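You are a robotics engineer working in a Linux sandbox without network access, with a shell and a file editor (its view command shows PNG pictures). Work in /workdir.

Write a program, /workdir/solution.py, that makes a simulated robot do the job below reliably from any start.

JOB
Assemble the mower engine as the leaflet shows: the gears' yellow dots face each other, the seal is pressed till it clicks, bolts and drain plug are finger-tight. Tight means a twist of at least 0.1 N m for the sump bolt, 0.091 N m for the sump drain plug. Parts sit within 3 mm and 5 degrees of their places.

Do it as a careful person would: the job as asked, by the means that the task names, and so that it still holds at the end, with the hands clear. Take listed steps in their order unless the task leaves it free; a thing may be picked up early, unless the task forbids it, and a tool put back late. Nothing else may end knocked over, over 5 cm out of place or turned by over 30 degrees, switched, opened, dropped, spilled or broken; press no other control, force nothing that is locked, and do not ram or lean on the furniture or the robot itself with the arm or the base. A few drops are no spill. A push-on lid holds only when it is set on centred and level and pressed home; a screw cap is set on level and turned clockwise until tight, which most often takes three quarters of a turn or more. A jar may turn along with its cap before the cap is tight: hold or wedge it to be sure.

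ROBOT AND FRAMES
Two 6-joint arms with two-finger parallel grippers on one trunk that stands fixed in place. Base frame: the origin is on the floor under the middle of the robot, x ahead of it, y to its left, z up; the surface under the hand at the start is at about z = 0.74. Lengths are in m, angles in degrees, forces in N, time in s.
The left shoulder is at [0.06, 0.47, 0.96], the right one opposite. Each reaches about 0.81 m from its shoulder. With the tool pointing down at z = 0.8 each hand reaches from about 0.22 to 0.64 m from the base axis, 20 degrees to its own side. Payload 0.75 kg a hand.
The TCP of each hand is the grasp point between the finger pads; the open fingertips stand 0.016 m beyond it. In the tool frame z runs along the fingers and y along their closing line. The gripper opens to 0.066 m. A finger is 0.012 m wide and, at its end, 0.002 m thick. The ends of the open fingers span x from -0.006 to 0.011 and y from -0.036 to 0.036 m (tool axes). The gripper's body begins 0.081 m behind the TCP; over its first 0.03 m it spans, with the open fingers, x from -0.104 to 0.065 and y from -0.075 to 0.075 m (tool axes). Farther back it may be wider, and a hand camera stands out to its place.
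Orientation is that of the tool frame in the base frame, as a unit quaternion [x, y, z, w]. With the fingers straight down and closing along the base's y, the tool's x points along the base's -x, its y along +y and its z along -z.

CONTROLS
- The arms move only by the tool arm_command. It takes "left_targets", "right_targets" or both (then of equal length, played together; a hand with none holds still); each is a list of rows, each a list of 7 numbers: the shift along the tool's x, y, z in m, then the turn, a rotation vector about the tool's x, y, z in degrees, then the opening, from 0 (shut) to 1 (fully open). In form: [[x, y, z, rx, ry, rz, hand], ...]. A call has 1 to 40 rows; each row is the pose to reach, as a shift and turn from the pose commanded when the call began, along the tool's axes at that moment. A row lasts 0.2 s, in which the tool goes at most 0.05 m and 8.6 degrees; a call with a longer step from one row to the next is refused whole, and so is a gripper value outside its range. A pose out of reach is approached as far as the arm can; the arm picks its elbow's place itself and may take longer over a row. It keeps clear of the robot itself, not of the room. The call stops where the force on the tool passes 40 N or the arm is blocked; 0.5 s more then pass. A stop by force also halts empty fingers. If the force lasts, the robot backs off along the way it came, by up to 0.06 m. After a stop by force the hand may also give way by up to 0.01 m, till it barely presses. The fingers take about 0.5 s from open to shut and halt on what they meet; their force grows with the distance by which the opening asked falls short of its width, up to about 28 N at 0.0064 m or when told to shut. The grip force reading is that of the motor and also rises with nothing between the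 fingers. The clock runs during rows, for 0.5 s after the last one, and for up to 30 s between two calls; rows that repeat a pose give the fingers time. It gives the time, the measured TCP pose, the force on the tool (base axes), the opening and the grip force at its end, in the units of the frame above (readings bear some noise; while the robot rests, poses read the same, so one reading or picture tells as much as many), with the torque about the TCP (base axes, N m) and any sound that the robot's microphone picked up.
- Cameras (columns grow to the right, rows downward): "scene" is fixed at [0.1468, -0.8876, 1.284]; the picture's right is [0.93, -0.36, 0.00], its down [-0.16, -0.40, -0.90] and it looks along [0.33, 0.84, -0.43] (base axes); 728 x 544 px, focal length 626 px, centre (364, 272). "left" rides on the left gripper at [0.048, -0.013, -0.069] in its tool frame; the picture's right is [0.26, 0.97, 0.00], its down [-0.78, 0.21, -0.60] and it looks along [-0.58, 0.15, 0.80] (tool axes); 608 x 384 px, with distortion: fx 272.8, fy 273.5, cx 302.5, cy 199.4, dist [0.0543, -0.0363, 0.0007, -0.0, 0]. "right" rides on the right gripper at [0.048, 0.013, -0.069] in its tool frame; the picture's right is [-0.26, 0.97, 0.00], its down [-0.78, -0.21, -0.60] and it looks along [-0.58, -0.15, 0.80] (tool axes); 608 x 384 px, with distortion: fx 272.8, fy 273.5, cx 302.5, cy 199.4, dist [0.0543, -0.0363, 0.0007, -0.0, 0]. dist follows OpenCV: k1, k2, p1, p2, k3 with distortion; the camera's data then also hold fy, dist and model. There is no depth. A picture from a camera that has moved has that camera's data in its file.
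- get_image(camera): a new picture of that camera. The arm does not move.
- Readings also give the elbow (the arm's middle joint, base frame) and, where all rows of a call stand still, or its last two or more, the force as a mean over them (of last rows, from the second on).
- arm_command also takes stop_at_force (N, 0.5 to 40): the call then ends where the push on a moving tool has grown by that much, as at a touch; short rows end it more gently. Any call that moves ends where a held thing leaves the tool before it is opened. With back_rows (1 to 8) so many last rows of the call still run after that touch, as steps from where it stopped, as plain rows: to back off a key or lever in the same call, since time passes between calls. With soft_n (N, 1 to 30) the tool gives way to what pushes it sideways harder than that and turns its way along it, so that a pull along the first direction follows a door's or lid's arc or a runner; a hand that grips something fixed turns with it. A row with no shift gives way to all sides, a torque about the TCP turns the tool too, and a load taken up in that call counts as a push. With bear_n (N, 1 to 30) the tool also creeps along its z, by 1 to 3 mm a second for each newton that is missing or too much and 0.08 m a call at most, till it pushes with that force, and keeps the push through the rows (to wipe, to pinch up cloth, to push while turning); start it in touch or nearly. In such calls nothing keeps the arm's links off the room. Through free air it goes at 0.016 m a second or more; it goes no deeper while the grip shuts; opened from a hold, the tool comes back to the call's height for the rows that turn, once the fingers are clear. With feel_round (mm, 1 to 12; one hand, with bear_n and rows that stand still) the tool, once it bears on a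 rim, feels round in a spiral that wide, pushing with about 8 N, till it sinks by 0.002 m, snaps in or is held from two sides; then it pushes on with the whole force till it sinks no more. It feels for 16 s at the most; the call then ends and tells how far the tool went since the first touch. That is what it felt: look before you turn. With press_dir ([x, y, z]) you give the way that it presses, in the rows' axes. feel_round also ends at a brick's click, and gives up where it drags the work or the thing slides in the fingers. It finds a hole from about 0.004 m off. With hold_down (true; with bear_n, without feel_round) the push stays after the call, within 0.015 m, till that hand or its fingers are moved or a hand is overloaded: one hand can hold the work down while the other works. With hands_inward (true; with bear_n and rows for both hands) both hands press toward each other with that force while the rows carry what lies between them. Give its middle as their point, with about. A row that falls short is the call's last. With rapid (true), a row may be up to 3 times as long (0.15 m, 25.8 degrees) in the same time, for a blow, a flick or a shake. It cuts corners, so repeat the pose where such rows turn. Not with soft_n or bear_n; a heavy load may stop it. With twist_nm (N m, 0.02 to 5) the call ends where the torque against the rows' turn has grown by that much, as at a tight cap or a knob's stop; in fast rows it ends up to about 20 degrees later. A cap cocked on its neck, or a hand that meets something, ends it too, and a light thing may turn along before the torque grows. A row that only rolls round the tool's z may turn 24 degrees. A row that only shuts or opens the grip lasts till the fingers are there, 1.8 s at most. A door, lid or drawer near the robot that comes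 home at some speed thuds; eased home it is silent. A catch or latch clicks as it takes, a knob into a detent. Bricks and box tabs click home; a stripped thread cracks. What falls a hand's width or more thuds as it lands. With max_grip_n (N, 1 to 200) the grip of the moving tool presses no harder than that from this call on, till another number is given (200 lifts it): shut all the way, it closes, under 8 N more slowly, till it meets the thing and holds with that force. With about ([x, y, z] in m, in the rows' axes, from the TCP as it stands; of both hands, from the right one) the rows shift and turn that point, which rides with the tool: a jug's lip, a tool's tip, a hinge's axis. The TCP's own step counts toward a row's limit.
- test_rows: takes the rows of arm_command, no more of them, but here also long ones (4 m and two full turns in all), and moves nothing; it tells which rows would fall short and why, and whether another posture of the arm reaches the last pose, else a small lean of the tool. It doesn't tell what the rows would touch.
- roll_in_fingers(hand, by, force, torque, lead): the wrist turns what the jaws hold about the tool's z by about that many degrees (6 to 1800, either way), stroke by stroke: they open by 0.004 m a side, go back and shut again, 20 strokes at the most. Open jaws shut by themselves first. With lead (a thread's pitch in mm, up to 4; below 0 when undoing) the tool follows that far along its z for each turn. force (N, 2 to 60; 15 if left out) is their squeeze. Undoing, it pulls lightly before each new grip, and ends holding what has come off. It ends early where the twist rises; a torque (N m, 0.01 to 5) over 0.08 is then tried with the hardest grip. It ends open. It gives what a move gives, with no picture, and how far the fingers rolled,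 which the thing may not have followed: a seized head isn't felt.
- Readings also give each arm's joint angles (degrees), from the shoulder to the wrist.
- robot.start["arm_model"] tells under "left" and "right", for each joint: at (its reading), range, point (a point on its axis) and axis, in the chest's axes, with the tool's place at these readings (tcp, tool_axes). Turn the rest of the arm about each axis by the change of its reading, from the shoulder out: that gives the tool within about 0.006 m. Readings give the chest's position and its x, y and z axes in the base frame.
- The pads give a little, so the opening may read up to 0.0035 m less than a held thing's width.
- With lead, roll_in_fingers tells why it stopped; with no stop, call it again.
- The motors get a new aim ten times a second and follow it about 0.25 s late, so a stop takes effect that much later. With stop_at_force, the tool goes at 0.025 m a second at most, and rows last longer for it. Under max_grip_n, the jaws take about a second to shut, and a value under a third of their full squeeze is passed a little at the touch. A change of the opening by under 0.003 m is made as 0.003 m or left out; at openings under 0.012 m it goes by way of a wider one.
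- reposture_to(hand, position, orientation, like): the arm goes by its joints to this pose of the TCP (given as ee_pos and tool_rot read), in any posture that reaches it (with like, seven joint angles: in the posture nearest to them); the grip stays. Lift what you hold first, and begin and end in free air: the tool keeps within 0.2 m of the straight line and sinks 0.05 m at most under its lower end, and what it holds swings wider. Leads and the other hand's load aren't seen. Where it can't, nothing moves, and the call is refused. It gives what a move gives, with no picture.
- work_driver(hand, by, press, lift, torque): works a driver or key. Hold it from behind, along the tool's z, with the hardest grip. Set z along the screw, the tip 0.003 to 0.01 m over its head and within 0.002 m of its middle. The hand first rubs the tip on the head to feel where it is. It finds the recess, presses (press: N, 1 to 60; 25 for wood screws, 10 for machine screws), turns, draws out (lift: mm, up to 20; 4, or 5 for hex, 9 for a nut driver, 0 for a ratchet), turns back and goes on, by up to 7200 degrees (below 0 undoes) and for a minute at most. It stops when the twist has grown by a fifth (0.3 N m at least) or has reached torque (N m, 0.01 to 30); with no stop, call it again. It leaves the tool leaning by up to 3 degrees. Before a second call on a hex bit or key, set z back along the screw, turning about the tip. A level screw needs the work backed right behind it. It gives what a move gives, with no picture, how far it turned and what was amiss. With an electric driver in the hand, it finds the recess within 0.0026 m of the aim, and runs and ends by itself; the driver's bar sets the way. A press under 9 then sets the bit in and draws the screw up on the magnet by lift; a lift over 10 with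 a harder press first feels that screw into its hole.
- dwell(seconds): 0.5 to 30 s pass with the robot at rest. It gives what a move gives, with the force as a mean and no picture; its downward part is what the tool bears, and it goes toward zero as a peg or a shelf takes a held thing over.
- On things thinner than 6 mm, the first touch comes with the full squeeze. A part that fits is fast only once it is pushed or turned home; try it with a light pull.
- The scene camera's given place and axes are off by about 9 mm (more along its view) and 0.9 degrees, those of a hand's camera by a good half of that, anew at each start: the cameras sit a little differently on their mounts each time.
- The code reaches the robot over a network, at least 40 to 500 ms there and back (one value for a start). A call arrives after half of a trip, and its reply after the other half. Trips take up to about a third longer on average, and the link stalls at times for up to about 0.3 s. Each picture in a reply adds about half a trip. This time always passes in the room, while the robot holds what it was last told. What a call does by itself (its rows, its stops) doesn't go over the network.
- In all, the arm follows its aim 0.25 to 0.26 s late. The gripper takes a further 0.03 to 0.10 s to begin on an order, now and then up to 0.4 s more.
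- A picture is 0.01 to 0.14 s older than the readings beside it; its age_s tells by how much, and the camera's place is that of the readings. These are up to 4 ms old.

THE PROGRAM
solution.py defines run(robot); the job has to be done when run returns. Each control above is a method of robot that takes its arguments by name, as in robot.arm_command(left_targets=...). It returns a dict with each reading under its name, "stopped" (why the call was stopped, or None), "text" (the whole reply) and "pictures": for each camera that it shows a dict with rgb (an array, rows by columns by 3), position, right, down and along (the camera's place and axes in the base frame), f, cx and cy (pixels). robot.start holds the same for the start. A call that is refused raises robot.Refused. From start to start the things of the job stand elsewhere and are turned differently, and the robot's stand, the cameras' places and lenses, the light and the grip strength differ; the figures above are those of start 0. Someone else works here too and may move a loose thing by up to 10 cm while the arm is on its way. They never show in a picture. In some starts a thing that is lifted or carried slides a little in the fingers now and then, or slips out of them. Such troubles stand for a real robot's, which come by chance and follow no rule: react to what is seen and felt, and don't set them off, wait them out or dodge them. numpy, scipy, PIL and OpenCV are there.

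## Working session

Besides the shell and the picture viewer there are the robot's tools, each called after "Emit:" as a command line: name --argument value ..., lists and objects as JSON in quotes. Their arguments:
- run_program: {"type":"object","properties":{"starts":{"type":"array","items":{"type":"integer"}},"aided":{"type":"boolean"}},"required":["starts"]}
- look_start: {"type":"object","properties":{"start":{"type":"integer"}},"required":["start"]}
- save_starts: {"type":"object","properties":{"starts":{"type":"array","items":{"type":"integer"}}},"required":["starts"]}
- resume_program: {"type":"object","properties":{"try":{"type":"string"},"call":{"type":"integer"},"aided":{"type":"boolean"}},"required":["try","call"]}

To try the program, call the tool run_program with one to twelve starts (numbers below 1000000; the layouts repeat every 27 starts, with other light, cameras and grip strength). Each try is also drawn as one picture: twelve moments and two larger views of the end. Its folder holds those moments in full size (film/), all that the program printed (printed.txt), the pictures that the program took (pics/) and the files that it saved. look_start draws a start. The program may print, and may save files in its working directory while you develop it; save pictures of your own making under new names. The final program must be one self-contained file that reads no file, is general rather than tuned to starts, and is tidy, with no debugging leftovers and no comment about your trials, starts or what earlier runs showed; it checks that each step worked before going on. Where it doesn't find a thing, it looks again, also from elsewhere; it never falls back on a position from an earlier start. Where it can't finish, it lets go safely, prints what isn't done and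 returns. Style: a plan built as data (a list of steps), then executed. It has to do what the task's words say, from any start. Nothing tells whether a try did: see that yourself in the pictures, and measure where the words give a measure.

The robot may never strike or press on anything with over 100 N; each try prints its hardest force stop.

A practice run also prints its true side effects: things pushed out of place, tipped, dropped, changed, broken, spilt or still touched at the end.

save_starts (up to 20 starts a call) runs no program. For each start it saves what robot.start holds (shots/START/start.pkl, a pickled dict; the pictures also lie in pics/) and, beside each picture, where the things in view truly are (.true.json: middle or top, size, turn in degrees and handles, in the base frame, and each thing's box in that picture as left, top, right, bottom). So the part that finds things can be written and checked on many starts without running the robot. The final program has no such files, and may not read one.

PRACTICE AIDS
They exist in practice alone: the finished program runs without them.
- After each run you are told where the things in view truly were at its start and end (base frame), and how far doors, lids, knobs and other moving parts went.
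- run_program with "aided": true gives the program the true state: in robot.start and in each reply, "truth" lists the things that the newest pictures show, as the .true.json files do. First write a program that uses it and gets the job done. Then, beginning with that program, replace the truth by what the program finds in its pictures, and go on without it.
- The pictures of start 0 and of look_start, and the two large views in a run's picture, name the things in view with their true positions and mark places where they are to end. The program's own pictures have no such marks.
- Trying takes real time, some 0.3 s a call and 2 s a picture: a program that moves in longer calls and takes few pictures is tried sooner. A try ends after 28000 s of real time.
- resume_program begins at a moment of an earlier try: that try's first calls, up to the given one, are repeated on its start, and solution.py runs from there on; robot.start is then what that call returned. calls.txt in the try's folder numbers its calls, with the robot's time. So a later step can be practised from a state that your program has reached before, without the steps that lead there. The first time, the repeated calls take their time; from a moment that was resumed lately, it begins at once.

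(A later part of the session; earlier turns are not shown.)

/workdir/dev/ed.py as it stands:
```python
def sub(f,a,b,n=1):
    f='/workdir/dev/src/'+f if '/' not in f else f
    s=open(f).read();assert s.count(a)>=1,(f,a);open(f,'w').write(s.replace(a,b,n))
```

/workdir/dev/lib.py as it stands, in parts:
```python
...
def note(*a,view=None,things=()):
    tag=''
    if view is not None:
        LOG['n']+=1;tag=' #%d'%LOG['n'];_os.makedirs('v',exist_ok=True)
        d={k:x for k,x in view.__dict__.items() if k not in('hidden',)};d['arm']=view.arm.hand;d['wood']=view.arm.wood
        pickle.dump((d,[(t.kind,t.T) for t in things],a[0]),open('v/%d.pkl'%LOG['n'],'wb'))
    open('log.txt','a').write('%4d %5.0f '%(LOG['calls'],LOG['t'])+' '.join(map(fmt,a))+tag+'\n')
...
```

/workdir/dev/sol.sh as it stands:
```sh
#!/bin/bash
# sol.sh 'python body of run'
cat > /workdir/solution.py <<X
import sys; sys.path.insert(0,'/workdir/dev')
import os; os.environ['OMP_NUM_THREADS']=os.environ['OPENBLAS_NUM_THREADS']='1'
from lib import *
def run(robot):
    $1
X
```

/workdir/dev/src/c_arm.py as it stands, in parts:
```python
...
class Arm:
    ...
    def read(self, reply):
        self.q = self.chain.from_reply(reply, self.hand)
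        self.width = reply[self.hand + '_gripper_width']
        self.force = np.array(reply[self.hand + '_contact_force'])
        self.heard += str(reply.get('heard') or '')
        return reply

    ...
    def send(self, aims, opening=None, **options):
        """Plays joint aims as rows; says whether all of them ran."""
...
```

```bash
cd /workdir/dev/src; cat c_arm.py d_survey.py
```

```text
# ---------------------------------------------------------------------------- arms

OPEN, SHOULDER = 66 * MM, np.eye(6)[1]
FINGER = np.array([(9.0, 0, 15.2), (-0.3, 0, 14.9), (-1.7, 0, 13.2), (8.8, 2.1, 14.2), (-1.2, 2.1, 13.6),
                   (-22.8, 5.9, -45.5), (20, 5, -40), (20.6, 27.7, -44.4), (-14, 24, -45),
                   (-26, 8, -60), (14, 8, -60), (15, 30, -60), (-18, 30, -60)]) * MM


def finger_corners(width):
    """The corners of the two fingers in the tool's frame."""
    return [(FINGER + [0, width / 2, 0]) * [1, side, 1] for side in (1, -1)]


def eased(count):
    return [t * t * (3 - 2 * t) for t in np.arange(1, count + 1) / count]


class Arm:
    """One arm with its camera. Its poses are true ones, by way of the calibrated errors."""

    # joint zeros, camera's place and turn, give under weight, base's place and lean, link lengths
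    SPREAD = np.r_[np.array([0.7, 0.7, 0.7, 4, 3, 2]) * DEG, [5 * MM] * 3, np.array([0.5, 0.5, 0.1]) * DEG,
                   np.array([0.1, 0.15, 0.1]) * DEG, [2 * MM] * 3, [0.3 * DEG] * 2, [1 * MM] * 2]
    # how far a joint trails its aim, how much it gives to a N m, and how its resting place scatters
    PLAY = np.array([0.15, 0.75, 0.38, 0.15, 0.17, 0.15]) * DEG
    GIVE = np.array([0, 0.195, 0.08, 0.5, 0.5, 0]) * DEG
    SPRING = np.array([1.3, 0.26, 0.14, 3, 0.8, 3]) * DEG
    SCATTER = np.array([0.06, 0.1, 0.11, 0.08, 0.13, 0.1]) * DEG
    # the torque (N m) against which the shoulder still rises freely
    STRENGTH = 9.35

    def __init__(self, robot, hand):
        self.robot, self.hand = robot, hand
        self.side = -1 if hand == 'left' else 1
        self.chain = Chain(self.side, np.array([0.06, -0.47 * self.side, 0.96]))
        self.errors, self.tips, self.wood, self.heard = np.zeros(len(self.SPREAD)), np.eye(4), None, ''
        self.read(robot.start)
        self.mount = inverse(self.chain.forward(self.q)) @ View(robot.start['pictures'][hand]).T
        self.aim, self.sure, self.opening, self.burden = self.q.copy(), False, OPEN, 0.0
        self.leads = np.array([-self.PLAY, self.PLAY])

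    def read(self, reply):
        self.q = self.chain.from_reply(reply, self.hand)
        self.width = reply[self.hand + '_gripper_width']
        self.force = np.array(reply[self.hand + '_contact_force'])
        self.heard += str(reply.get('heard') or '')
        return reply

    def hand_pose(self, q, e):
        bent = q + e[:6] + np.r_[0, e[12:14], 0, e[14], 0] * self.chain.weight(q)
        T = turned(self.chain.links(bent, e[20:22])[0], rot([e[18], e[19], 0]), self.chain.shoulder)
        return shifted(T, e[15:18])

    def camera_pose(self, q, errors=None):
        e = self.errors if errors is None else errors
        return self.hand_pose(q, e) @ nudged(self.mount, e[6:12])

    def tool_pose(self, q):
        return self.hand_pose(q, self.errors) @ self.tips

    @property
    def tool(self):
        return self.tool_pose(self.q)

    @property
    def strained(self):
        return self.chain.strain(self.q, self.tool, self.burden) > self.STRENGTH

    def joints_for(self, T):
        """The readings at which the tool truly has this pose; None out of reach."""
        q = self.rough_joints(T)
        if self.chain.leeway(q) < -5 * DEG:
            return None
        for _ in range(3):
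            q = q + np.linalg.solve(self.chain.jacobian(q + self.errors[:6]), gap(self.tool_pose(q), T))
        return q if self.chain.leeway(q) > 0 and norm(gap(self.tool_pose(q), T)) < 1e-4 else None

    def rough_joints(self, T):
        moved = T.copy()
        moved[..., :3, 3] -= self.errors[15:18] + T[..., :3, 2] * self.tips[2, 3]
        return self.chain.backward(moved) - self.errors[:6]

    def sag(self, q):
        """The joints give twice as much to a load as to the weight that their motors know of."""
        return -self.GIVE * self.chain.weight(q, 2 * self.burden)

    def rows_between(self, a, b):
        way = gap(self.chain.forward(a), self.chain.forward(b))
        rolls_only = np.abs(a - b)[:5].max() < 1e-9
        return max(norm(way[:3]) / 0.042, norm(way[3:]) / ((18 if rolls_only else 7.5) * DEG), np.abs(a - b).max() / (18 * DEG), 1e-6)

    def bridged(self, aims):
        """These aims, with more between those that are too far apart for one row."""
        return [q for a, b in zip([self.aim, *aims], aims) for q in np.linspace(a, b, int(self.rows_between(a, b) / 1.1) + 2)[1:]]

    def send(self, aims, opening=None, **options):
        """Plays joint aims as rows; says whether all of them ran."""
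        aims, opening = self.bridged(aims), self.opening if opening is None else opening
        for first in range(0, len(aims), 40):
            back = inverse(self.chain.forward(self.aim))
            steps = [back @ self.chain.forward(q) for q in aims[first:first + 40]]
            rows = [[*map(float, T[:3, 3]), *map(float, rotvec(T[:3, :3]) / DEG), float(np.clip(opening / OPEN, 0, 1))]
                    for T in steps]
            self.reply = self.read(self.robot.arm_command(**{self.hand + '_targets': rows}, **options))
            self.aim, self.opening = aims[first:first + 40][-1], opening
            trace(self)  #dev
            if self.reply['stopped'] or 'out of reach' in self.reply['text']:
                self.aim, self.sure = self.q + self.sag(self.q), False
                return False
        return True

    def resume(self):
        """Makes the commanded pose known again after a stop."""
        if not self.sure:
            self.aim = self.q + self.sag(self.q)
            T = self.chain.forward(self.aim)
            try:
                self.read(self.robot.reposture_to(hand=self.hand, position=T[:3, 3].tolist(),
                                                  orientation=Rotation.from_matrix(T[:3, :3]).as_quat().tolist()))
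                self.sure = True
            except self.robot.Refused:
                pass

    def follow(self, path, extra=0.0, free=True, **options):
        """Leads the joints through these readings, each by as much as its friction asks."""
        self.resume()
        steps = np.diff([self.q, *path], axis=0)
        travel = np.abs(steps).sum(0)
        lead, aims = self.leads.mean(0), []
        for q, step in zip(path, steps):
            lead = np.where((travel > 0.04 * DEG) & (step != 0), np.where(step > 0, self.leads[1], self.leads[0]), lead)
            aims.append(q + self.sag(q) + lead + extra)
        ran = self.send(aims, **options)
        if ran and free:
            short = np.clip(path[-1] - self.q, -0.5 * DEG, 0.5 * DEG) * (travel > 1.5 * DEG)
            self.leads += short * (0.15 * (self.leads == lead) + 0.1)
        return ran

    def paced(self, way, pace):
        """Rows along a close-set way of readings, with a gentle start and end."""
        rows = np.cumsum([0, *map(self.rows_between, way, way[1:])])
        count = int(rows[-1] / pace) + 4
        speeds = np.minimum(np.minimum(np.arange(count), np.arange(count)[::-1]) + 0.7, 3)
        return list(np.array([np.interp(np.cumsum(speeds) / speeds.sum() * rows[-1], rows, joint) for joint in np.transpose(way)]).T)

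    def ladder(self, q):
        """Readings from these straight up, or up by the shoulder where the arm cannot."""
        rungs = [q]
        while len(rungs) < 15:
            higher = self.joints_for(shifted(self.tool_pose(rungs[-1]), UP * 15 * MM))
            steady = higher is not None and np.abs(higher - rungs[-1]).max() < 12 * DEG and higher[2] > min(rungs[-1][2], 28 * DEG)
            rungs.append(higher if steady else rungs[-1] - SHOULDER * 1.5 * DEG)
        return rungs

    def lift(self, rise):
        self.resume()
        self.follow(self.paced(self.ladder(self.q)[:int(rise / (15 * MM) + 1.8)], 0.25))

    def readings(self, poses):
        path = [self.joints_for(T) for T in poses]
        if any(q is None for q in path):
            raise Trouble('the %s arm does not reach' % self.hand)
        return path

    def glide(self, T, speed=0.06, free=True):
        """Goes in a straight line to this pose."""
        self.resume()
        start = self.tool
        way = gap(start, T)
        rows = int(max(norm(way[:3]), norm(way[3:]) * 0.2) / speed / 0.2) + 2
        return self.follow(self.readings([nudged(start, way * t) for t in eased(rows)]), free=free)

    def settle(self, T, point, slack, patience):
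        """Trims the pose till it is within slack of T, as seen at a point, by the joints that do it best.

        The rows of slack weigh a nudge. As the joints come to rest by chance, the slack grows with the tries.
        """
        in_tool, extra = carry(inverse(T), point), np.zeros(6)
        for attempt in range(4 * patience):
            here = self.tool @ pose(in_tool)
            miss = slack @ gap(here, T @ pose(in_tool))
            if norm(miss) < 1 + (attempt / patience) ** 2:
                return
            J = slack @ self.chain.jacobian(self.q + self.errors[:6], here[:3, 3])
            options, stiff = [], self.chain.strain(self.q, here, self.burden) > self.STRENGTH + 0.4
            for chosen in np.array(list(itertools.product((0, 1), repeat=6)))[1:]:
                A = J * chosen
                step = np.linalg.solve(A.T @ A + np.eye(6) / (10 * DEG) ** 2, A.T @ miss)
                if step[1] >= 0 or not stiff:
                    options.append((norm(miss - A @ step) ** 2 + ((A * self.SCATTER) ** 2).sum(), step))
            goal = self.q + min(options, key=lambda option: option[0])[1]
            if not self.follow([goal], extra):
                break
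            extra = 0.8 * extra + 0.35 * np.clip(goal - self.q, -0.4 * DEG, 0.4 * DEG)
        raise Trouble('the %s arm is held up' % self.hand)

    def arc(self, q, point):
        """The nudge of a point of the tool, and the joints' turn, as the shoulder alone lifts it by a metre."""
        nudge = self.chain.jacobian(q + self.errors[:6], point)[:, 1]
        return nudge / nudge[2], SHOULDER / nudge[2]

    def poise(self, T, point, slack, height=3 * MM):
        """Settles just above a pose, on the arc along which the shoulder alone takes a point of the tool down to it."""
        q, = self.readings([T])
        nudge, turn = self.arc(q, point)
        above, upward = self.tool_pose(q + turn * height), np.eye(6)[2]
        self.glide(above, 0.03)
        self.settle(above, point + nudge[:3] * height, slack @ (np.eye(6) - np.outer(nudge - upward, upward)), 10)

    def dip(self, depth):
        """Goes down by the shoulder alone, which strays least."""
        turn = self.arc(self.q, self.tool[:3, 3])[1]
        self.follow([self.q - turn * depth * t for t in eased(6)], free=False)

    def bear(self, T, force, rows=4):
        """Leans on what the tool touches at this pose with a straight force."""
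        self.resume()
        q, = self.readings([T])
        torque = self.chain.jacobian(q + self.errors[:6])[:3].T @ force
        aim = q + self.sag(q) + self.SPRING * torque + self.PLAY * np.tanh(self.SPRING * torque / self.PLAY)
        return self.send([self.aim + (aim - self.aim) * t for t in eased(rows)] + [aim])

    def shove(self, T, most):
        """Leans on what lies under the tool, harder whenever it sinks no more, till the tool is down at this pose."""
        for force in np.linspace(8, most, max(int((most - 3.5) // 4.5) + 1, 0)):
            before = np.inf
            while 0 < (height := self.tool[2, 3] - T[2, 3]) < before - 0.5 * MM:
                ran, before = self.bear(shifted(T, UP * height), -UP * force), height
                note('bear', force, gap(T, self.tool) / SCALE, self.force)  #dev
                if not ran:
                    return

    def relax(self):
        self.bear(self.tool, np.zeros(3), 3)

    def haul(self, T):
        """Lifts a heavy load to the height of this pose and draws it in till the shoulder has strength to spare.

        Far out the shoulder only creeps, so the elbow does the lifting.
        """
        across = np.cross(UP, unit((T[:3, 3] - self.chain.shoulder) * [1, 1, 0]))
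        kept, free = np.vstack([np.r_[across, 0, 0, 0], np.eye(6)[2:]]), [0, 2, 3, 4, 5]
        for _ in range(250):
            below = T[2, 3] - self.tool[2, 3]
            if not self.strained and below < 12 * MM:
                return
            for rise in (30 * MM, 10 * MM, 0, -10 * MM):
                q, goal = self.q.copy(), shifted(T, UP * min(rise - below, 0))
                for _ in range(3):
                    q[free] += np.linalg.solve((kept @ self.chain.jacobian(q))[:, free], kept @ gap(self.tool_pose(q), goal))
                if self.chain.leeway(q) > -3 * DEG:
                    break
            aim = q + self.sag(q) - SHOULDER * 2.3 * DEG
            if not self.send([self.aim + (aim - self.aim) * t for t in eased(6)] + [aim] * 24):
                break
            note('haul', self.q / DEG, self.tool[2, 3] - T[2, 3], float(self.chain.strain(self.q, self.tool, self.burden)))  #dev
        raise Trouble('the %s arm cannot lift its load' % self.hand)

    def grip(self, opening):
        self.send([self.aim] * 3, opening)

    def roll(self, angle, opening, **options):
        """Sets the fingers, then rolls them clockwise; says whether they got all the way."""
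        return self.send([self.aim] * 2 + [self.aim + np.eye(6)[5] * self.side * angle], opening, **options)

    def look(self):
        view = View(self.robot.get_image(camera=self.hand)['pictures'][self.hand])
        seen = self.chain.backward(view.T @ inverse(self.mount))
        if np.abs(seen - self.q).max() > 0.06 * DEG:
            self.q = seen
        view.arm, view.q, view.width = self, self.q.copy(), self.width
        return self.place(view)

    def place(self, view):
        view.tool, view.T = self.tool_pose(view.q), self.camera_pose(view.q)
        view.hide([carry(view.tool, corners) for corners in finger_corners(view.width)])
        return view


# ---------------------------------------------------------------------------- survey

# Where the right hand looks from (x, y, z, heading, pitch); the left one mirrors it.
SURVEY = [(0.31, -0.48, 0.97, -160, -35), (0.58, -0.60, 0.99, -170, -35), (0.56, -0.34, 1.00, -60, -15),
          (0.37, 0.00, 0.94, -80, -20), (0.32, -0.29, 0.93, -60, -35), (0.31, -0.17, 0.95, 10, -25),
          (0.57, -0.18, 0.99, 60, 20), (0.60, -0.55, 0.99, 90, -15), (0.60, -0.46, 0.99, 130, -15),
          (0.51, -0.61, 0.98, 110, -15), (0.32, -0.59, 0.93, 30, -35), (0.31, -0.49, 0.94, 90, -35),
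          (0.58, -0.30, 0.97, 180, -35), (0.57, -0.11, 0.95, 180, -35), (0.59, -0.16, 0.99, 170, -35),
          (0.50, -0.01, 0.95, 180, -35), (0.43, -0.03, 0.97, 170, -35)]
PARK = (0.33, -0.52, 1.03, 0, 0)


def station(arm, x, y, z, heading, pitch):
    return arm.chain.backward(pose([x, y * arm.side, z], tool_axes(heading * arm.side * DEG, pitch * DEG)))
```

```bash
cd /workdir/dev/src; cat h_room.py i_plan.py; cat ../lib.py; cat ../x_soft.py
```

```text
# ---------------------------------------------------------------------------- room for the hand

def section(x0, x1, y0, y1, z, step, filled=False):
    """Points round a rectangle across the tool, or all over it; in millimetres."""
    xs, ys = (np.linspace(a, b, int((b - a) / step) + 2) for a, b in ((x0, x1), (y0, y1)))
    return [(x, y, z) for x in xs for y in ys if filled or x in (x0, x1) or y in (y0, y1)]


FINGER_DEPTHS, FINGER_SIDES = (-15.5, 45, 81), ((-1.5, -23, -27), (9.5, 21, 21), (0, 5.5, 8), (2.3, 28, 28))
FINGER_SKIN = np.vstack([section(*(np.interp(-z, FINGER_DEPTHS, side) for side in FINGER_SIDES), z, 3 + (15.5 - z) / 8)
                         for z in (15.5, 12.5, 9, 5, 0, -6, -13, -21, -30, -40, -51, -63, -75)]) * MM
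BODY_SKIN = np.vstack([section(*sides, 14, filled=True) for sides in (
    (-20, 20, -78, 78, -79), (-38, 32, -78, 78, -92), (40, 58, -28, 28, -77), (67, 67, -28, 28, -88),
    (-106, -60, -28, 28, -97), (-122, -122, -28, 28, -126))] + [section(-48, 48, -48, 48, z, 24) for z in (-140, -170, -200, -230)]) * MM
# The robot's own body reaches to this x, up to this height.
TRUNK, TRUNK_TOP = 0.168, 0.97


def hand_points(width):
    """Points on the hand at this opening, in the tool's frame."""
    finger = FINGER_SKIN + [0, width / 2, 0]
    return np.vstack([finger, finger * [1, -1, 1], BODY_SKIN])


class Relief:
    """The heights of the things on the bench, grown sideways by several margins."""

    CORNER, SIZE, MARGINS = np.array([0.1, -0.8]), (900, 1600), np.array([0, 1, 2, 3, 5, 8, 12])

    def __init__(self, things):
        heights = np.zeros(self.SIZE, np.float32)
        heights[:round((TRUNK - self.CORNER[0]) / MM) - 6] = TRUNK_TOP
        for thing in things:
            points = carry(thing.T, thing.shape.cloud)
            np.maximum.at(heights, self.cells(points), points[:, 2].astype(np.float32))
        heights = cv2.morphologyEx(heights, cv2.MORPH_CLOSE, np.ones((3, 3)))
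        self.maps = np.dstack([cv2.dilate(heights, cv2.getStructuringElement(cv2.MORPH_ELLIPSE, (2 * m + 1,) * 2))
                               for m in self.MARGINS])

    def cells(self, points):
        return tuple(np.clip((points[..., k] - self.CORNER[k]) / MM + 0.5, 0, self.SIZE[k] - 1).astype(int) for k in (0, 1))

    def room(self, poses, points, upright, floor):
        """For each pose of these points, how near they come to a thing; room above one counts upright times."""
        placed = (points @ np.swapaxes(poses[..., :3, :3], -1, -2) + poses[..., None, :3, 3]).astype(np.float32)
        over = np.maximum(placed[..., 2:] - self.maps[self.cells(placed)], 0)
        room = np.hypot(self.MARGINS.astype(np.float32) * MM, upright * over).min((-1, -2))
        return np.where(placed[..., 2].min(-1) > BENCH + floor, np.minimum(room, 12 * MM), 0)

    def free_spots(self, bench, radius):
        """Places in the middle of the bench that are open for this radius, the most open first."""
        free = np.zeros(self.SIZE, np.uint8)
        cv2.fillConvexPoly(free, cv2.convexHull(np.int32(self.cells(bench)[::-1]).T.copy()), 1)
        places = np.array(list(itertools.product(np.arange(0.26, 0.62, 0.01), np.arange(-0.42, 0.42, 0.01))))
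        room = cv2.distanceTransform(free * (self.maps[..., 0] == 0), cv2.DIST_L2, 5)[self.cells(places)] * MM
        spots = []
        for i in np.argsort(-room)[:(room > radius).sum()]:
            if all(norm(places[i] - spot) > 35 * MM for spot in spots):
                spots.append(places[i])
        return spots


# ---------------------------------------------------------------------------- grips

# How a kind is held: the width between the fingers, how far down its axis the fingertips go and its greatest
# width across the fingers' way (mm), and the tool's pitches to that axis. A kind's first hold seats it. The others,
# at a cost, only move it on the bench: the tool may be rolled, and the thing lie askew till the fingers shut.
Hold = namedtuple('Hold', 'width floor across pitches cost roll askew', defaults=(range(0, 41, 10), 0, 0, 0))
ANY_PITCH = range(0, 141, 10)
HOLDS = {
    'timing gear': [Hold(38, 4, 42)], 'camshaft': [Hold(14, 54, 14, range(0, 71, 10))], 'governor gear': [Hold(43, 1.5, 47)],
    'sleeve': [Hold(12, 9.5, 12, ANY_PITCH)], 'washer': [Hold(35, -0.5, 36)], 'bearing': [Hold(42, 3, 44)],
    'dowel': [Hold(10, 12, 10, ANY_PITCH)], 'gasket': [Hold(17.5, -1.5, 19)], 'cover': [Hold(46, 27, 46)],
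    'plug': [Hold(16, 11.2, 18.5, ANY_PITCH)], 'seal': [Hold(35.8, 2.5, 36)], 'pulley': [Hold(52, 4, 54)],
    'bolt': [Hold(13, 40.3, 15, ANY_PITCH), Hold(49, 19.5, 50, (82, 90, 98), 3, 90),
             *(Hold(8, floor, 8 + abs(askew) / 3.5, range(30, 141, 6), (30 - floor) / 8 + (askew / 25) ** 2, 0, askew)
               for floor in (19, 13, 7, 1) for askew in (0, 18, -18, 35, -35, 50, -50))],
}
BURDENS = {'camshaft': 0.45, 'cover': 0.45}
# A firm grip buckles the gasket and squashes the seal: the fingers shut on them only to this width.
GENTLE = {'gasket': 17 * MM, 'seal': 34 * MM}
# How far apart (mm) the fingertips stand on a part to press it down.
PRESSING = {'timing gear': 27, 'sleeve': 0, 'washer': 27, 'bearing': 27, 'dowel': 0, 'cover': 39, 'seal': 27, 'pulley': 22}
REMEDIES = {'gasket': 'coax', **dict.fromkeys(PRESSING, 'press')}


def awkwardness(arm, tools, rise, relief=None, width=OPEN, burden=0.0):
    """The cost of each of these tool poses, to be come down to from this much higher with the fingers so wide."""
    cost = np.full(len(tools), np.inf)
    slant, skew = np.arccos(np.clip(-tools[:, 2, 2], -1, 1)), np.abs(tools[:, 2, 1])
    some = np.flatnonzero((slant < 56 * DEG) & (skew < 0.7))
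    low, high = arm.rough_joints(tools[some]), arm.rough_joints(pose(UP * rise) @ tools[some])
    leeway = np.minimum(arm.chain.leeway(low), arm.chain.leeway(high))
    strain = np.maximum(arm.chain.strain(low, tools[some], burden) - arm.STRENGTH + 0.1, 0)
    off_trunk = (tools[some, 0, :3] @ BODY_SKIN.T).min(1) + tools[some, 0, 3] - TRUNK
    cost[some] = np.where((leeway > 1.5 * DEG) & (np.abs(low - high).max(-1) < 60 * DEG) & (off_trunk > 0),
                          (np.maximum(15 * DEG - leeway, 0) / (7 * DEG)) ** 2 + 3 * strain + 4 * np.exp(-off_trunk / (8 * MM)), np.inf)
    if relief:
        some = np.isfinite(cost)
        room = relief.room(tools[some], hand_points(width), 3.0, -1.6 * MM - 5 * MM * skew[some])
        cost[some] += np.where(room > 0.5 * MM, 12 * np.exp(-room / (1.5 * MM)) + (12 * MM - room) / (30 * MM), np.inf)
    return cost + (slant / (25 * DEG)) ** 2 + (skew / 0.2) ** 2


def grip_sites(kind):
    """Where and facing which way the fingers may take a kind."""
    if kind != 'gasket':
        return np.array([pose(rotation=rot_z(heading * DEG)) for heading in range(0, 360, 6 if kind in THREADED else 10)])
    band, eyes = Shape(1).line(belt(WALL, 0), 0, 1, 0).edges, np.array(DOWELS_AT + BOLTS_AT)
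    band = band[norm(band[:, None, :2] - eyes).argmin(0)]
    return np.array([pose((np.r_[eye, 0] + 0.7 * outward) * MM, rot_z(bearing(along * way)))
                     for eye, along, outward in zip(eyes, band[:, 3:6], band[:, 6:]) for way in (1, -1)])


def fouls(kind, hold, grip):
    """Whether the shutting fingers would meet a wider piece of the thing than the one that they are to hold."""
    x, y, z = (carry(inverse(squared(grip, hold)), SHAPES[kind].cloud) / MM).T
    back, front, inner = (np.interp(-z, FINGER_DEPTHS, side) for side in FINGER_SIDES[:3])
    between = (x > back - 2.5) & (x < front + 2.5) & (z < 17)
    return sum((side * y - inner).max(initial=0, where=between) for side in (1, -1)) > hold.width + 2


@functools.cache
def grips(kind, hold):
    """The tool's poses in the frame of a thing that it holds so, by pitch and site."""
    sites, table = grip_sites(kind), []
    for pitch in np.union1d(hold.pitches, np.negative(hold.pitches)) * DEG:
        axes = tool_axes(0, pitch)
        pad = np.array([4, 0, 15 - (3 - 5 * abs(np.cos(pitch)) if hold.cost else 4 * abs(np.sin(pitch)))])
        if hold.floor < 0:
            # Only the lower corner of a slanting fingertip gets at the edge of a thin thing.
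            pad = pad - [3.5 * np.sign(np.round(axes[2, 0], 3)), 0, 0]
        lowest = ((np.array([(-1, 0, 15), (9, 0, 15), (-4, 0, 7), (10.5, 0, 7)]) - pad) @ axes[2]).min()
        table.append(sites @ pose(UP * (hold.floor - lowest) * MM, axes @ rot_z((hold.roll + hold.askew) * DEG)) @ pose(-pad * MM))
    return np.array([row for row in table if not (hold.cost and fouls(kind, hold, row[0]))])


def squared(grip, hold):
    """What becomes of a grip once the fingers have shut."""
    return turned(grip, rot(grip[:3, 2] * -hold.askew * DEG), carry(grip, [4 * MM, 0, 0]))


def drawbacks(kind, hold, grips):
    """The cost of grips that slant on a thin thing, take the gasket elsewhere than at a dowel's eye,
    take a hexagon by its corners, or hide a bolt's shank behind its head."""
    if hold.floor < 0:
        elsewhere = norm(grips[..., :2, 3] - feet(kind)[0, :2]) > 20 * MM
        return 12 * (1 + grips[..., 2, 2]) + 15.0 * elsewhere
    if kind not in THREADED or hold.cost:
        return 0.0
    off_flats = wrap(np.arctan2(grips[..., 1, 0], grips[..., 0, 0]), 60 * DEG) / (30 * DEG)
    end_on = np.abs(grips[..., 2, :3] @ unit(np.array([44, 0, -82]))) > np.cos(27 * DEG)
    return 2.0 * off_flats ** 2 if kind == 'plug' else 0.5 * off_flats ** 2 + 5.0 * end_on


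def grip_costs(arm, kind, hold, T, rise, relief=None, spare=3 * MM):
    table = grips(kind, hold)
    costs = awkwardness(arm, T @ table.reshape(-1, 4, 4), rise, relief, hold.across * MM + 2 * spare, BURDENS.get(kind, 0))
    return costs.reshape(table.shape[:2]) + hold.cost + drawbacks(kind, hold, table)


# ---------------------------------------------------------------------------- the plan

# Where a part goes in the engine's frame: its place, and the heights of its foot where it has to find a way in,
# where it is let go and where it ends (all in mm); how hard it may be pushed (N); its turn; what is done to it then.
Step = namedtuple('Step', 'kind at mouths release seat force turn finish', defaults=(0, 0.0, None))
CRANK_END, CRANK_STEP = 146, 120
PLAN = [
    Step('timing gear', (0, 0), [CRANK_END, CRANK_STEP], 61.6, 61.6, 14, bearing(CAM_AT)),
    Step('camshaft', CAM_AT, [39], 27, 27, 8, bearing(CAM_AT) + np.pi),
    Step('governor gear', GOVERNOR_AT, [86.5], 62.8, 62.8),
    Step('sleeve', GOVERNOR_AT, [86.5], 73.5, 73.5),
    Step('washer', (0, 0), [CRANK_END], 122, 75.6),
    Step('bearing', (0, 0), [CRANK_END, CRANK_STEP], 112, 77.6, 8, finish='press'),
    *(Step('dowel', at, [RIM], 64, 62.7, 26, finish='press') for at in DOWELS_AT),
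    Step('gasket', (0, 0), [82.7], 81.5, RIM),
    Step('cover', (0, 0), [CRANK_END, 111.5, 88], 73.5, 73.5, 14),
    *(Step('bolt', at, [98.2], 70, 60.3, finish='screw') for at in BOLTS_AT),
    Step('plug', PLUG_AT, [103.8], 104.3, 95.2, finish='screw'),
    Step('seal', (0, 0), [CRANK_END], 122, 108, finish='press'),
    Step('pulley', (0, 0), [CRANK_END], 119.9, 119.9, 20),
]
HOVER, THREAD, FIRST_TURN = 30 * MM, 1.25 * MM, 40 * DEG
DETOUR, ATTEMPTS = 3.0, 5

Pick = namedtuple('Pick', 'cost arm hold grip')


def cheapest(options):
    return min(options, key=lambda option: option[0])


def clearance(step, height):
    """How far above this height a hand is clear of the engine."""
    return (step.mouths[0] + 12 - height) * MM


class Routes:
    """The ways in which the arms can bring a part to its place."""

    def __init__(self, shop, step, thing):
        self.arms, self.thing, self.kind, self.hold = shop.arms, thing, step.kind, HOLDS[step.kind][0]
        self.relief, self.burden = shop.relief(thing), BURDENS.get(step.kind, 0)
        self.spots = self.relief.free_spots(shop.bench, norm(thing.shape.cloud - thing.shape.cloud.mean(0)).max() + 6 * MM)
        self.goal, self.rise = shop.place_of(step, step.release), clearance(step, step.release)
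        self.seats = [grip_costs(arm, self.kind, self.hold, self.goal, self.rise, self.relief, 1.5 * MM) for arm in self.arms]
        if self.kind not in KEYED:
            self.seats = [costs.min(1, keepdims=True) for costs in self.seats]
        self.least = np.min(self.seats) + (0 if 0 in LOOKS[self.kind].leans else 5)

    def picks(self, T, hold, relief, onward=(0, 0)):
        for arm, then in zip(self.arms, onward):
            costs = grip_costs(arm, self.kind, hold, T, HOVER, relief) + then
            best = np.unravel_index(costs.argmin(), costs.shape)
            yield Pick(costs[best], arm, hold, grips(self.kind, hold)[best])

    def direct(self, T, relief=None):
        return cheapest(self.picks(T, self.hold, relief, self.seats))

    def easiest(self):
        return cheapest(self.picks(self.thing.T, self.hold, self.relief))

    def best_pick(self, detour):
        """The pick that leads straight to the seat, unless a stop on the bench makes all easier."""
        best, easy = self.direct(self.thing.T, self.relief), []
        for hold in HOLDS[self.kind]:
            if cheapest([best, *easy]).cost > hold.cost:
                easy += self.picks(self.thing.T, hold, self.relief)
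        for pick in sorted(easy, key=lambda pick: pick.cost)[:3]:
            if pick.cost + detour + self.least < best.cost:
                onward, _ = self.stopover(pick.arm, squared(pick.grip, pick.hold), pick.hold)
                best = cheapest([best, pick._replace(cost=pick.cost + detour + onward)])
        return best

    def seating(self, arm, grip, hold):
        """The cost of seating the part from this grip, and its pose for that."""
        goals = np.array([spun(self.goal, turn) for turn in np.arange(0, 1 if self.kind in KEYED else 360, 5) * DEG])
        costs = awkwardness(arm, goals @ grip, self.rise, self.relief, (hold.across + 3) * MM, self.burden)
        if self.kind == 'plug':
            costs = np.max([np.roll(costs, turn) for turn in range(round(FIRST_TURN / (5 * DEG)) + 1)], axis=0)
        return cheapest(zip(costs + (drawbacks(self.kind, hold, grip) if hold == self.hold else np.inf), goals))

    def stopover(self, arm, grip, hold):
        """The cost of going on from this grip by way of a place on the bench, and the part's pose there."""
        turns, lying = [rot_z(turn) for turn in np.arange(0, 360, 15) * DEG], lean(self.thing.T) > 70 * DEG
        rests = turns * (0 in LOOKS[self.kind].leans) + [R @ self.thing.T[:3, :3] for R in turns if lying]
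        rests = [set_on_bench(self.thing.at(pose(rotation=R))).T for R in rests]
        guesses = []
        for spot in self.spots:
            poses = pose([*spot, 0]) @ rests
            costs = awkwardness(arm, poses @ grip, HOVER, burden=self.burden)
            some = np.argsort(costs)[:min(np.isfinite(costs).sum(), 12 if lying or self.kind in KEYED else 1)]
            guesses += [(costs[i] + self.direct(poses[i]).cost, poses[i]) for i in some]
        best = np.inf, None
        for guess, T in sorted(guesses, key=lambda guess: guess[0]):
            if guess < best[0] - 0.7:
                down = awkwardness(arm, T[None] @ grip, HOVER, self.relief, (hold.across + 6) * MM, self.burden)[0]
                best = cheapest([best, (down + self.direct(T, self.relief).cost, T)])
        return best
"""dev loader: execs the src parts into this module"""
import glob as _g, os as _os, sys, pickle, time
for _f in sorted(_g.glob('/workdir/dev/src/*.py')):
    exec(compile(open(_f).read(), _f, 'exec'))
np.set_printoptions(precision=2, suppress=True, linewidth=220)
sys.path.insert(0, '/workdir/dev')
from mont import mont
class FakeRobot:
    def __init__(s, start): s.start = start
def dump_views(views, arms, name, **more):
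    out = []
    for v in views:
        d = dict(v.__dict__); d['arm'] = v.arm.hand; out.append({k: x for k, x in d.items() if not k.startswith('_')})
    pickle.dump(dict(views=out, arms={a.hand: dict(errors=a.errors, mount=a.mount, **({'tips': a.tips, 'wood': a.wood})) for a in arms}, **more), open(name, 'wb'))
def load_views(name):
    D = pickle.load(open(name, 'rb'))
    R = FakeRobot(pickle.load(open('/workdir/shots/0/start.pkl', 'rb')))
    A = {h: Arm(R, h) for h in ('left', 'right')}
    for h, a in A.items(): a.__dict__.update(D['arms'][h])
    V = []
    for d in D['views']:
        v = View.__new__(View); v.__dict__.update(d); v.arm = A[d['arm']]; V.append(v)
    for a in A.values():
        if a.wood is None and any(v.arm is a for v in V): a.wood = wood_colour([v for v in V if v.arm is a])
    return A, V, D
def overlay(v, things, p, half, n=300, gamma=.7, others=()):
    """crop around p with the things' visible edges drawn"""
    uv0=v.project(np.array(p,float));r=half/((p-v.eye)@v.T[:3,2])*v.focal[0];k=n/(2*r)
    M=np.array([[k,0,n/2-k*uv0[0]],[0,k,n/2-k*uv0[1]]]);im=cv2.warpAffine(v.rgb,M,(n,n),flags=cv2.INTER_CUBIC)
    im=(255*(im/255)**gamma).astype(np.uint8)
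    for t in things:
        s=Sighting(t,v,[o for o in list(things)+list(others) if o is not t],0)
        for u in v.project(carry(t.T,s.points))@M[:,:2].T+M[:,2]:
            if abs(u).max()<5000: cv2.circle(im,tuple(int(x) for x in np.round(u*8)),6,(255,0,255),-1,cv2.LINE_AA,3)
    return im

NAMES={'timing gear':'timing gear','camshaft':'camshaft','governor gear':'governor gear','governor sleeve':'sleeve','thrust washer':'washer','ball bearing':'bearing','dowel pin':'dowel','sump gasket':'gasket','sump cover':'cover','drive pulley':'pulley','oil seal':'seal','sump drain plug':'plug','sump bolt':'bolt'}
def all_truth(n):
    import json
    out=[]
    for f in _g.glob('/workdir/shots/%d/pics/*.true.json'%(n%27)):
        t=json.load(open(f))
        for e in (t if isinstance(t,list) else t['things']):
            if e['name'] in NAMES and not any(o['name']==e['name'] and norm(np.subtract(o['centre'],e['centre']))<.004 for o in out): out.append(e)
    return out

def report(kind,count,F): pass
def load_shop(n,robot=None):
    A,V,D=load_views(f'/workdir/data/s{n}.pkl');K,bench=pickle.load(open(f'/workdir/data/k{n}.pkl','rb'))
    S=Shop(robot or A['left'].robot)
    for a in S.arms: a.__dict__.update(D['arms'][a.hand]); a.wood=A[a.hand].wood
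    S.things=[Thing(*k) for k in K if not(n==2 and k[0]=='gasket stand')];S.bench=bench
    return S
SCALE=np.repeat([MM,DEG],3)
LOG=dict(calls=0,t=0,n=0,robot=None)
def fmt(a):
    if isinstance(a,(float,np.floating)): return '%.2f'%a
    if isinstance(a,np.ndarray): return '['+' '.join('%.1f'%x for x in a.ravel())+']'
    if isinstance(a,Hold): return 'H(%g,%g,%g)'%(a.floor,a.roll,a.askew)
    if isinstance(a,tuple): return '('+' '.join(map(fmt,a))+')'
    return str(a)
def note(*a,view=None,things=()):
    tag=''
    if view is not None:
        LOG['n']+=1;tag=' #%d'%LOG['n'];_os.makedirs('v',exist_ok=True)
        d={k:x for k,x in view.__dict__.items() if k not in('hidden',)};d['arm']=view.arm.hand;d['wood']=view.arm.wood
        pickle.dump((d,[(t.kind,t.T) for t in things],a[0]),open('v/%d.pkl'%LOG['n'],'wb'))
    open('log.txt','a').write('%4d %5.0f '%(LOG['calls'],LOG['t'])+' '.join(map(fmt,a))+tag+'\n')
class Spy:
    """counts calls, logs stops and sounds"""
    def __init__(s,robot): s.r=robot;s.start=robot.start;s.Refused=robot.Refused;LOG['robot']=s;s.truth=None
    def __getattr__(s,name):
        def call(**k):
            try: r=getattr(s.r,name)(**k)
            except s.Refused as e: note('REFUSED',name,str(e)[:200]);raise
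            LOG['calls']+=1;LOG['t']=r.get('t',LOG['t']);s.truth=r.get('truth') or s.truth
            for key in r:
                if (key=='stopped' or key not in s.start and 'mean' not in key and key!='truth') and r[key] and 'torque grew' not in str(r[key]) and 'allow a turn' not in key and 'stopped in' not in key and 'so far' not in key: note(key.upper(),r[key])
            open('texts.txt','a').write('--- %d %s\n%s\n'%(LOG['calls'],name,r['text'] if name!='get_image' else ''))
            return r
        return call
class _A: pass
def load_note(run,n):
    d,th,tag=pickle.load(open(_g.glob('/workdir/runs/%s/v/%d.pkl'%(run,n))[0],'rb'));v=View.__new__(View);v.__dict__.update(d);v.arm=_A();v.arm.wood=d['wood'];v.arm.hand=d['arm']
    v.hide([carry(v.tool,c) for c in finger_corners(v.width)]);return v,[Thing(*t) for t in th],tag
def start_number(): return int(_os.getcwd().split('start')[-1])
def save_state(S,name):
    keys=('errors','tips','wood','mount','aim','sure','opening','leads','q','width')
    pickle.dump(dict(arms=[{k:getattr(a,k) for k in keys} for a in S.arms],things=[(t.kind,t.T,S.mounted.index(t)+1 if t in S.mounted else 0) for t in S.things],bench=S.bench,calls=LOG['calls'],surveys=S.surveys),open(name,'wb'))
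def load_state(name,robot):
    D=pickle.load(open(name,'rb'));S=Shop(FakeRobot(pickle.load(open('/workdir/shots/0/start.pkl','rb'))));S.robot=robot;S.bench=D['bench'];LOG['calls']=D['calls'];S.surveys=D.get('surveys',1)
    for a,d in zip(S.arms,D['arms']): a.__dict__.update(d);a.robot=robot
    S.busy=None
    for k,T,m in sorted(D['things'],key=lambda e:e[2]):
        S.things.append(Thing(k,T))
        if m: S.mounted.append(S.things[-1])
    return S
def keep(S,views):
    dump_views(views,S.arms,'survey%d.pkl'%S.surveys)
    pickle.dump(([(k.kind,k.T,k.score) for k in S.things],S.bench),open('known%d.pkl'%S.surveys,'wb'))
T0=time.time()
def true_note(S,i):
    p=S.mounted[-1].middle;E=[e for e in LOG['robot'].truth or [] if NAMES.get(e['name'])==PLAN[i].kind and norm(np.subtract(e['centre'],p))<.03]
    for e in E: note('true',PLAN[i].kind,'z %.1f'%(e['centre'][2]/MM-p[2]/MM),'yaw',e['yaw'],'tilt',e['tilt'],'engine %.1f'%(bearing(S.place_of(PLAN[0],0)[:,0])/DEG))
def drive(robot,state=None,steps=range(17)):
    """dev driver: from a saved state (resume), the saved survey of this start, or a new survey"""
    import traceback
    n=start_number()
    if state: S=load_state('/workdir/runs/%s.pkl'%state,Spy(robot))
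    elif _os.path.exists('/workdir/data/k%d.pkl'%n):
        S=load_shop(n,Spy(robot));S.surveys=1
        for a in S.arms: a.resume(); a.follow(a.paced(np.linspace(a.q,station(a,*PARK),20),1.)+[station(a,*PARK)])
    else:
        S=Shop(Spy(robot));S.get_ready();note('ready',len(S.things),*[(t.kind,t.score) for t in S.things if t.score<.85])
    for i in steps:
        note('=====',i,PLAN[i].kind,'real %d cpu %d'%(time.time()-T0,time.process_time()));save_state(S,'s%d.pkl'%i)
        try: S.carry_out(len(S.mounted),PLAN[i]);true_note(S,i)
        except Exception as e: note('FAIL',traceback.format_exc()[-500:]);print('failed',i,PLAN[i].kind,e);return S
    note('===== end');save_state(S,'s%d.pkl'%(i+1));S.park(S.arms);return S
def trace(a):
    open('trace.txt','a').write(' '.join('%.5f'%x for x in np.r_[LOG['calls'],a.side,a.q,a.aim,a.force,a.reply[a.hand+'_wrist_torque'],a.burden])+'\n')
from lib import *
import lib
COND={0:[17],1:[20.5,17],3:[17.3],4:[20.9,17.3],5:[17.6],6:[21.2,17.6],7:[20.2,16.6],8:[16.6]}
def soft(robot):
    n=start_number();S=load_shop(n,Spy(robot));rng=np.random.default_rng(n)
    for a in S.arms: a.resume(); a.follow(a.paced(np.linspace(a.q,station(a,*PARK),20),1.)+[station(a,*PARK)])
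    step=PLAN[8];t=[t for t in S.things if t.kind==step.kind][0];T0=t.T.copy()
    p=Routes(S,step,t).best_pick(3);a=p.arm;S.travel(a,shifted(t.T@p.grip,UP*HOVER),.027);S.recognise(a,t)
    for j in range(30):
        tool=t.T@p.grip;a.glide(tool,.03);a.settle(tool,carry(tool,PAD),slacks(.8,1,1,1),2);S.recognise(a,t)
        ok=all([a.send([a.aim]*2,w*MM) for w in COND[n]])
        f=a.reply[a.hand+'_finger_force'];w=a.width/MM;L=Load(a,t,p.hold,p.grip);I=L.inside
        ok2=a.glide(shifted(a.tool,UP*12*MM),.03);f2=a.reply[a.hand+'_finger_force'];L.measure([]);droop=norm(gap(I,L.inside)[3:])/DEG
        a.glide(shifted(L.tool_for(T0),UP*2.5*MM),.03)
        note('trial',ok,w,f,ok2,f2,droop,a.reply[a.hand+'_finger_force']);a.grip(.027);t.T=T0.copy();S.recognise(a,t)
    a.lift(HOVER);S.park(S.arms)
```

```bash
cd /workdir
cd dev; python - <<'E'
from ed import sub
s=open('x_soft.py').read()
s=s.replace("COND={0:[17],1:[20.5,17],3:[17.3],4:[20.9,17.3],5:[17.6],6:[21.2,17.6],7:[20.2,16.6],8:[16.6]}","COND={n:[20.9,17.3] for n in range(30)}")
s=s.replace("    for j in range(30):","""    out=[]
    for w in np.arange(16.3,18.25,.1):
        a.send([a.aim]*2,(w+3.6)*MM);a.send([a.aim]*2,w*MM);out.append('%.1f:%.1f/%.1f'%(w,a.width/MM,a.reply[a.hand+'_finger_force']));a.send([a.aim],27*MM)
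    note('empty',*out)
    for j in range(20):""")
open('x_soft.py','w').write(s)
E
./sol.sh "import x_soft; x_soft.soft(robot)"; cat ../solution.py
```

```text
import sys; sys.path.insert(0,'/workdir/dev')
import os; os.environ['OMP_NUM_THREADS']=os.environ['OPENBLAS_NUM_THREADS']='1'
from lib import *
def run(robot):
    import x_soft; x_soft.soft(robot)
```

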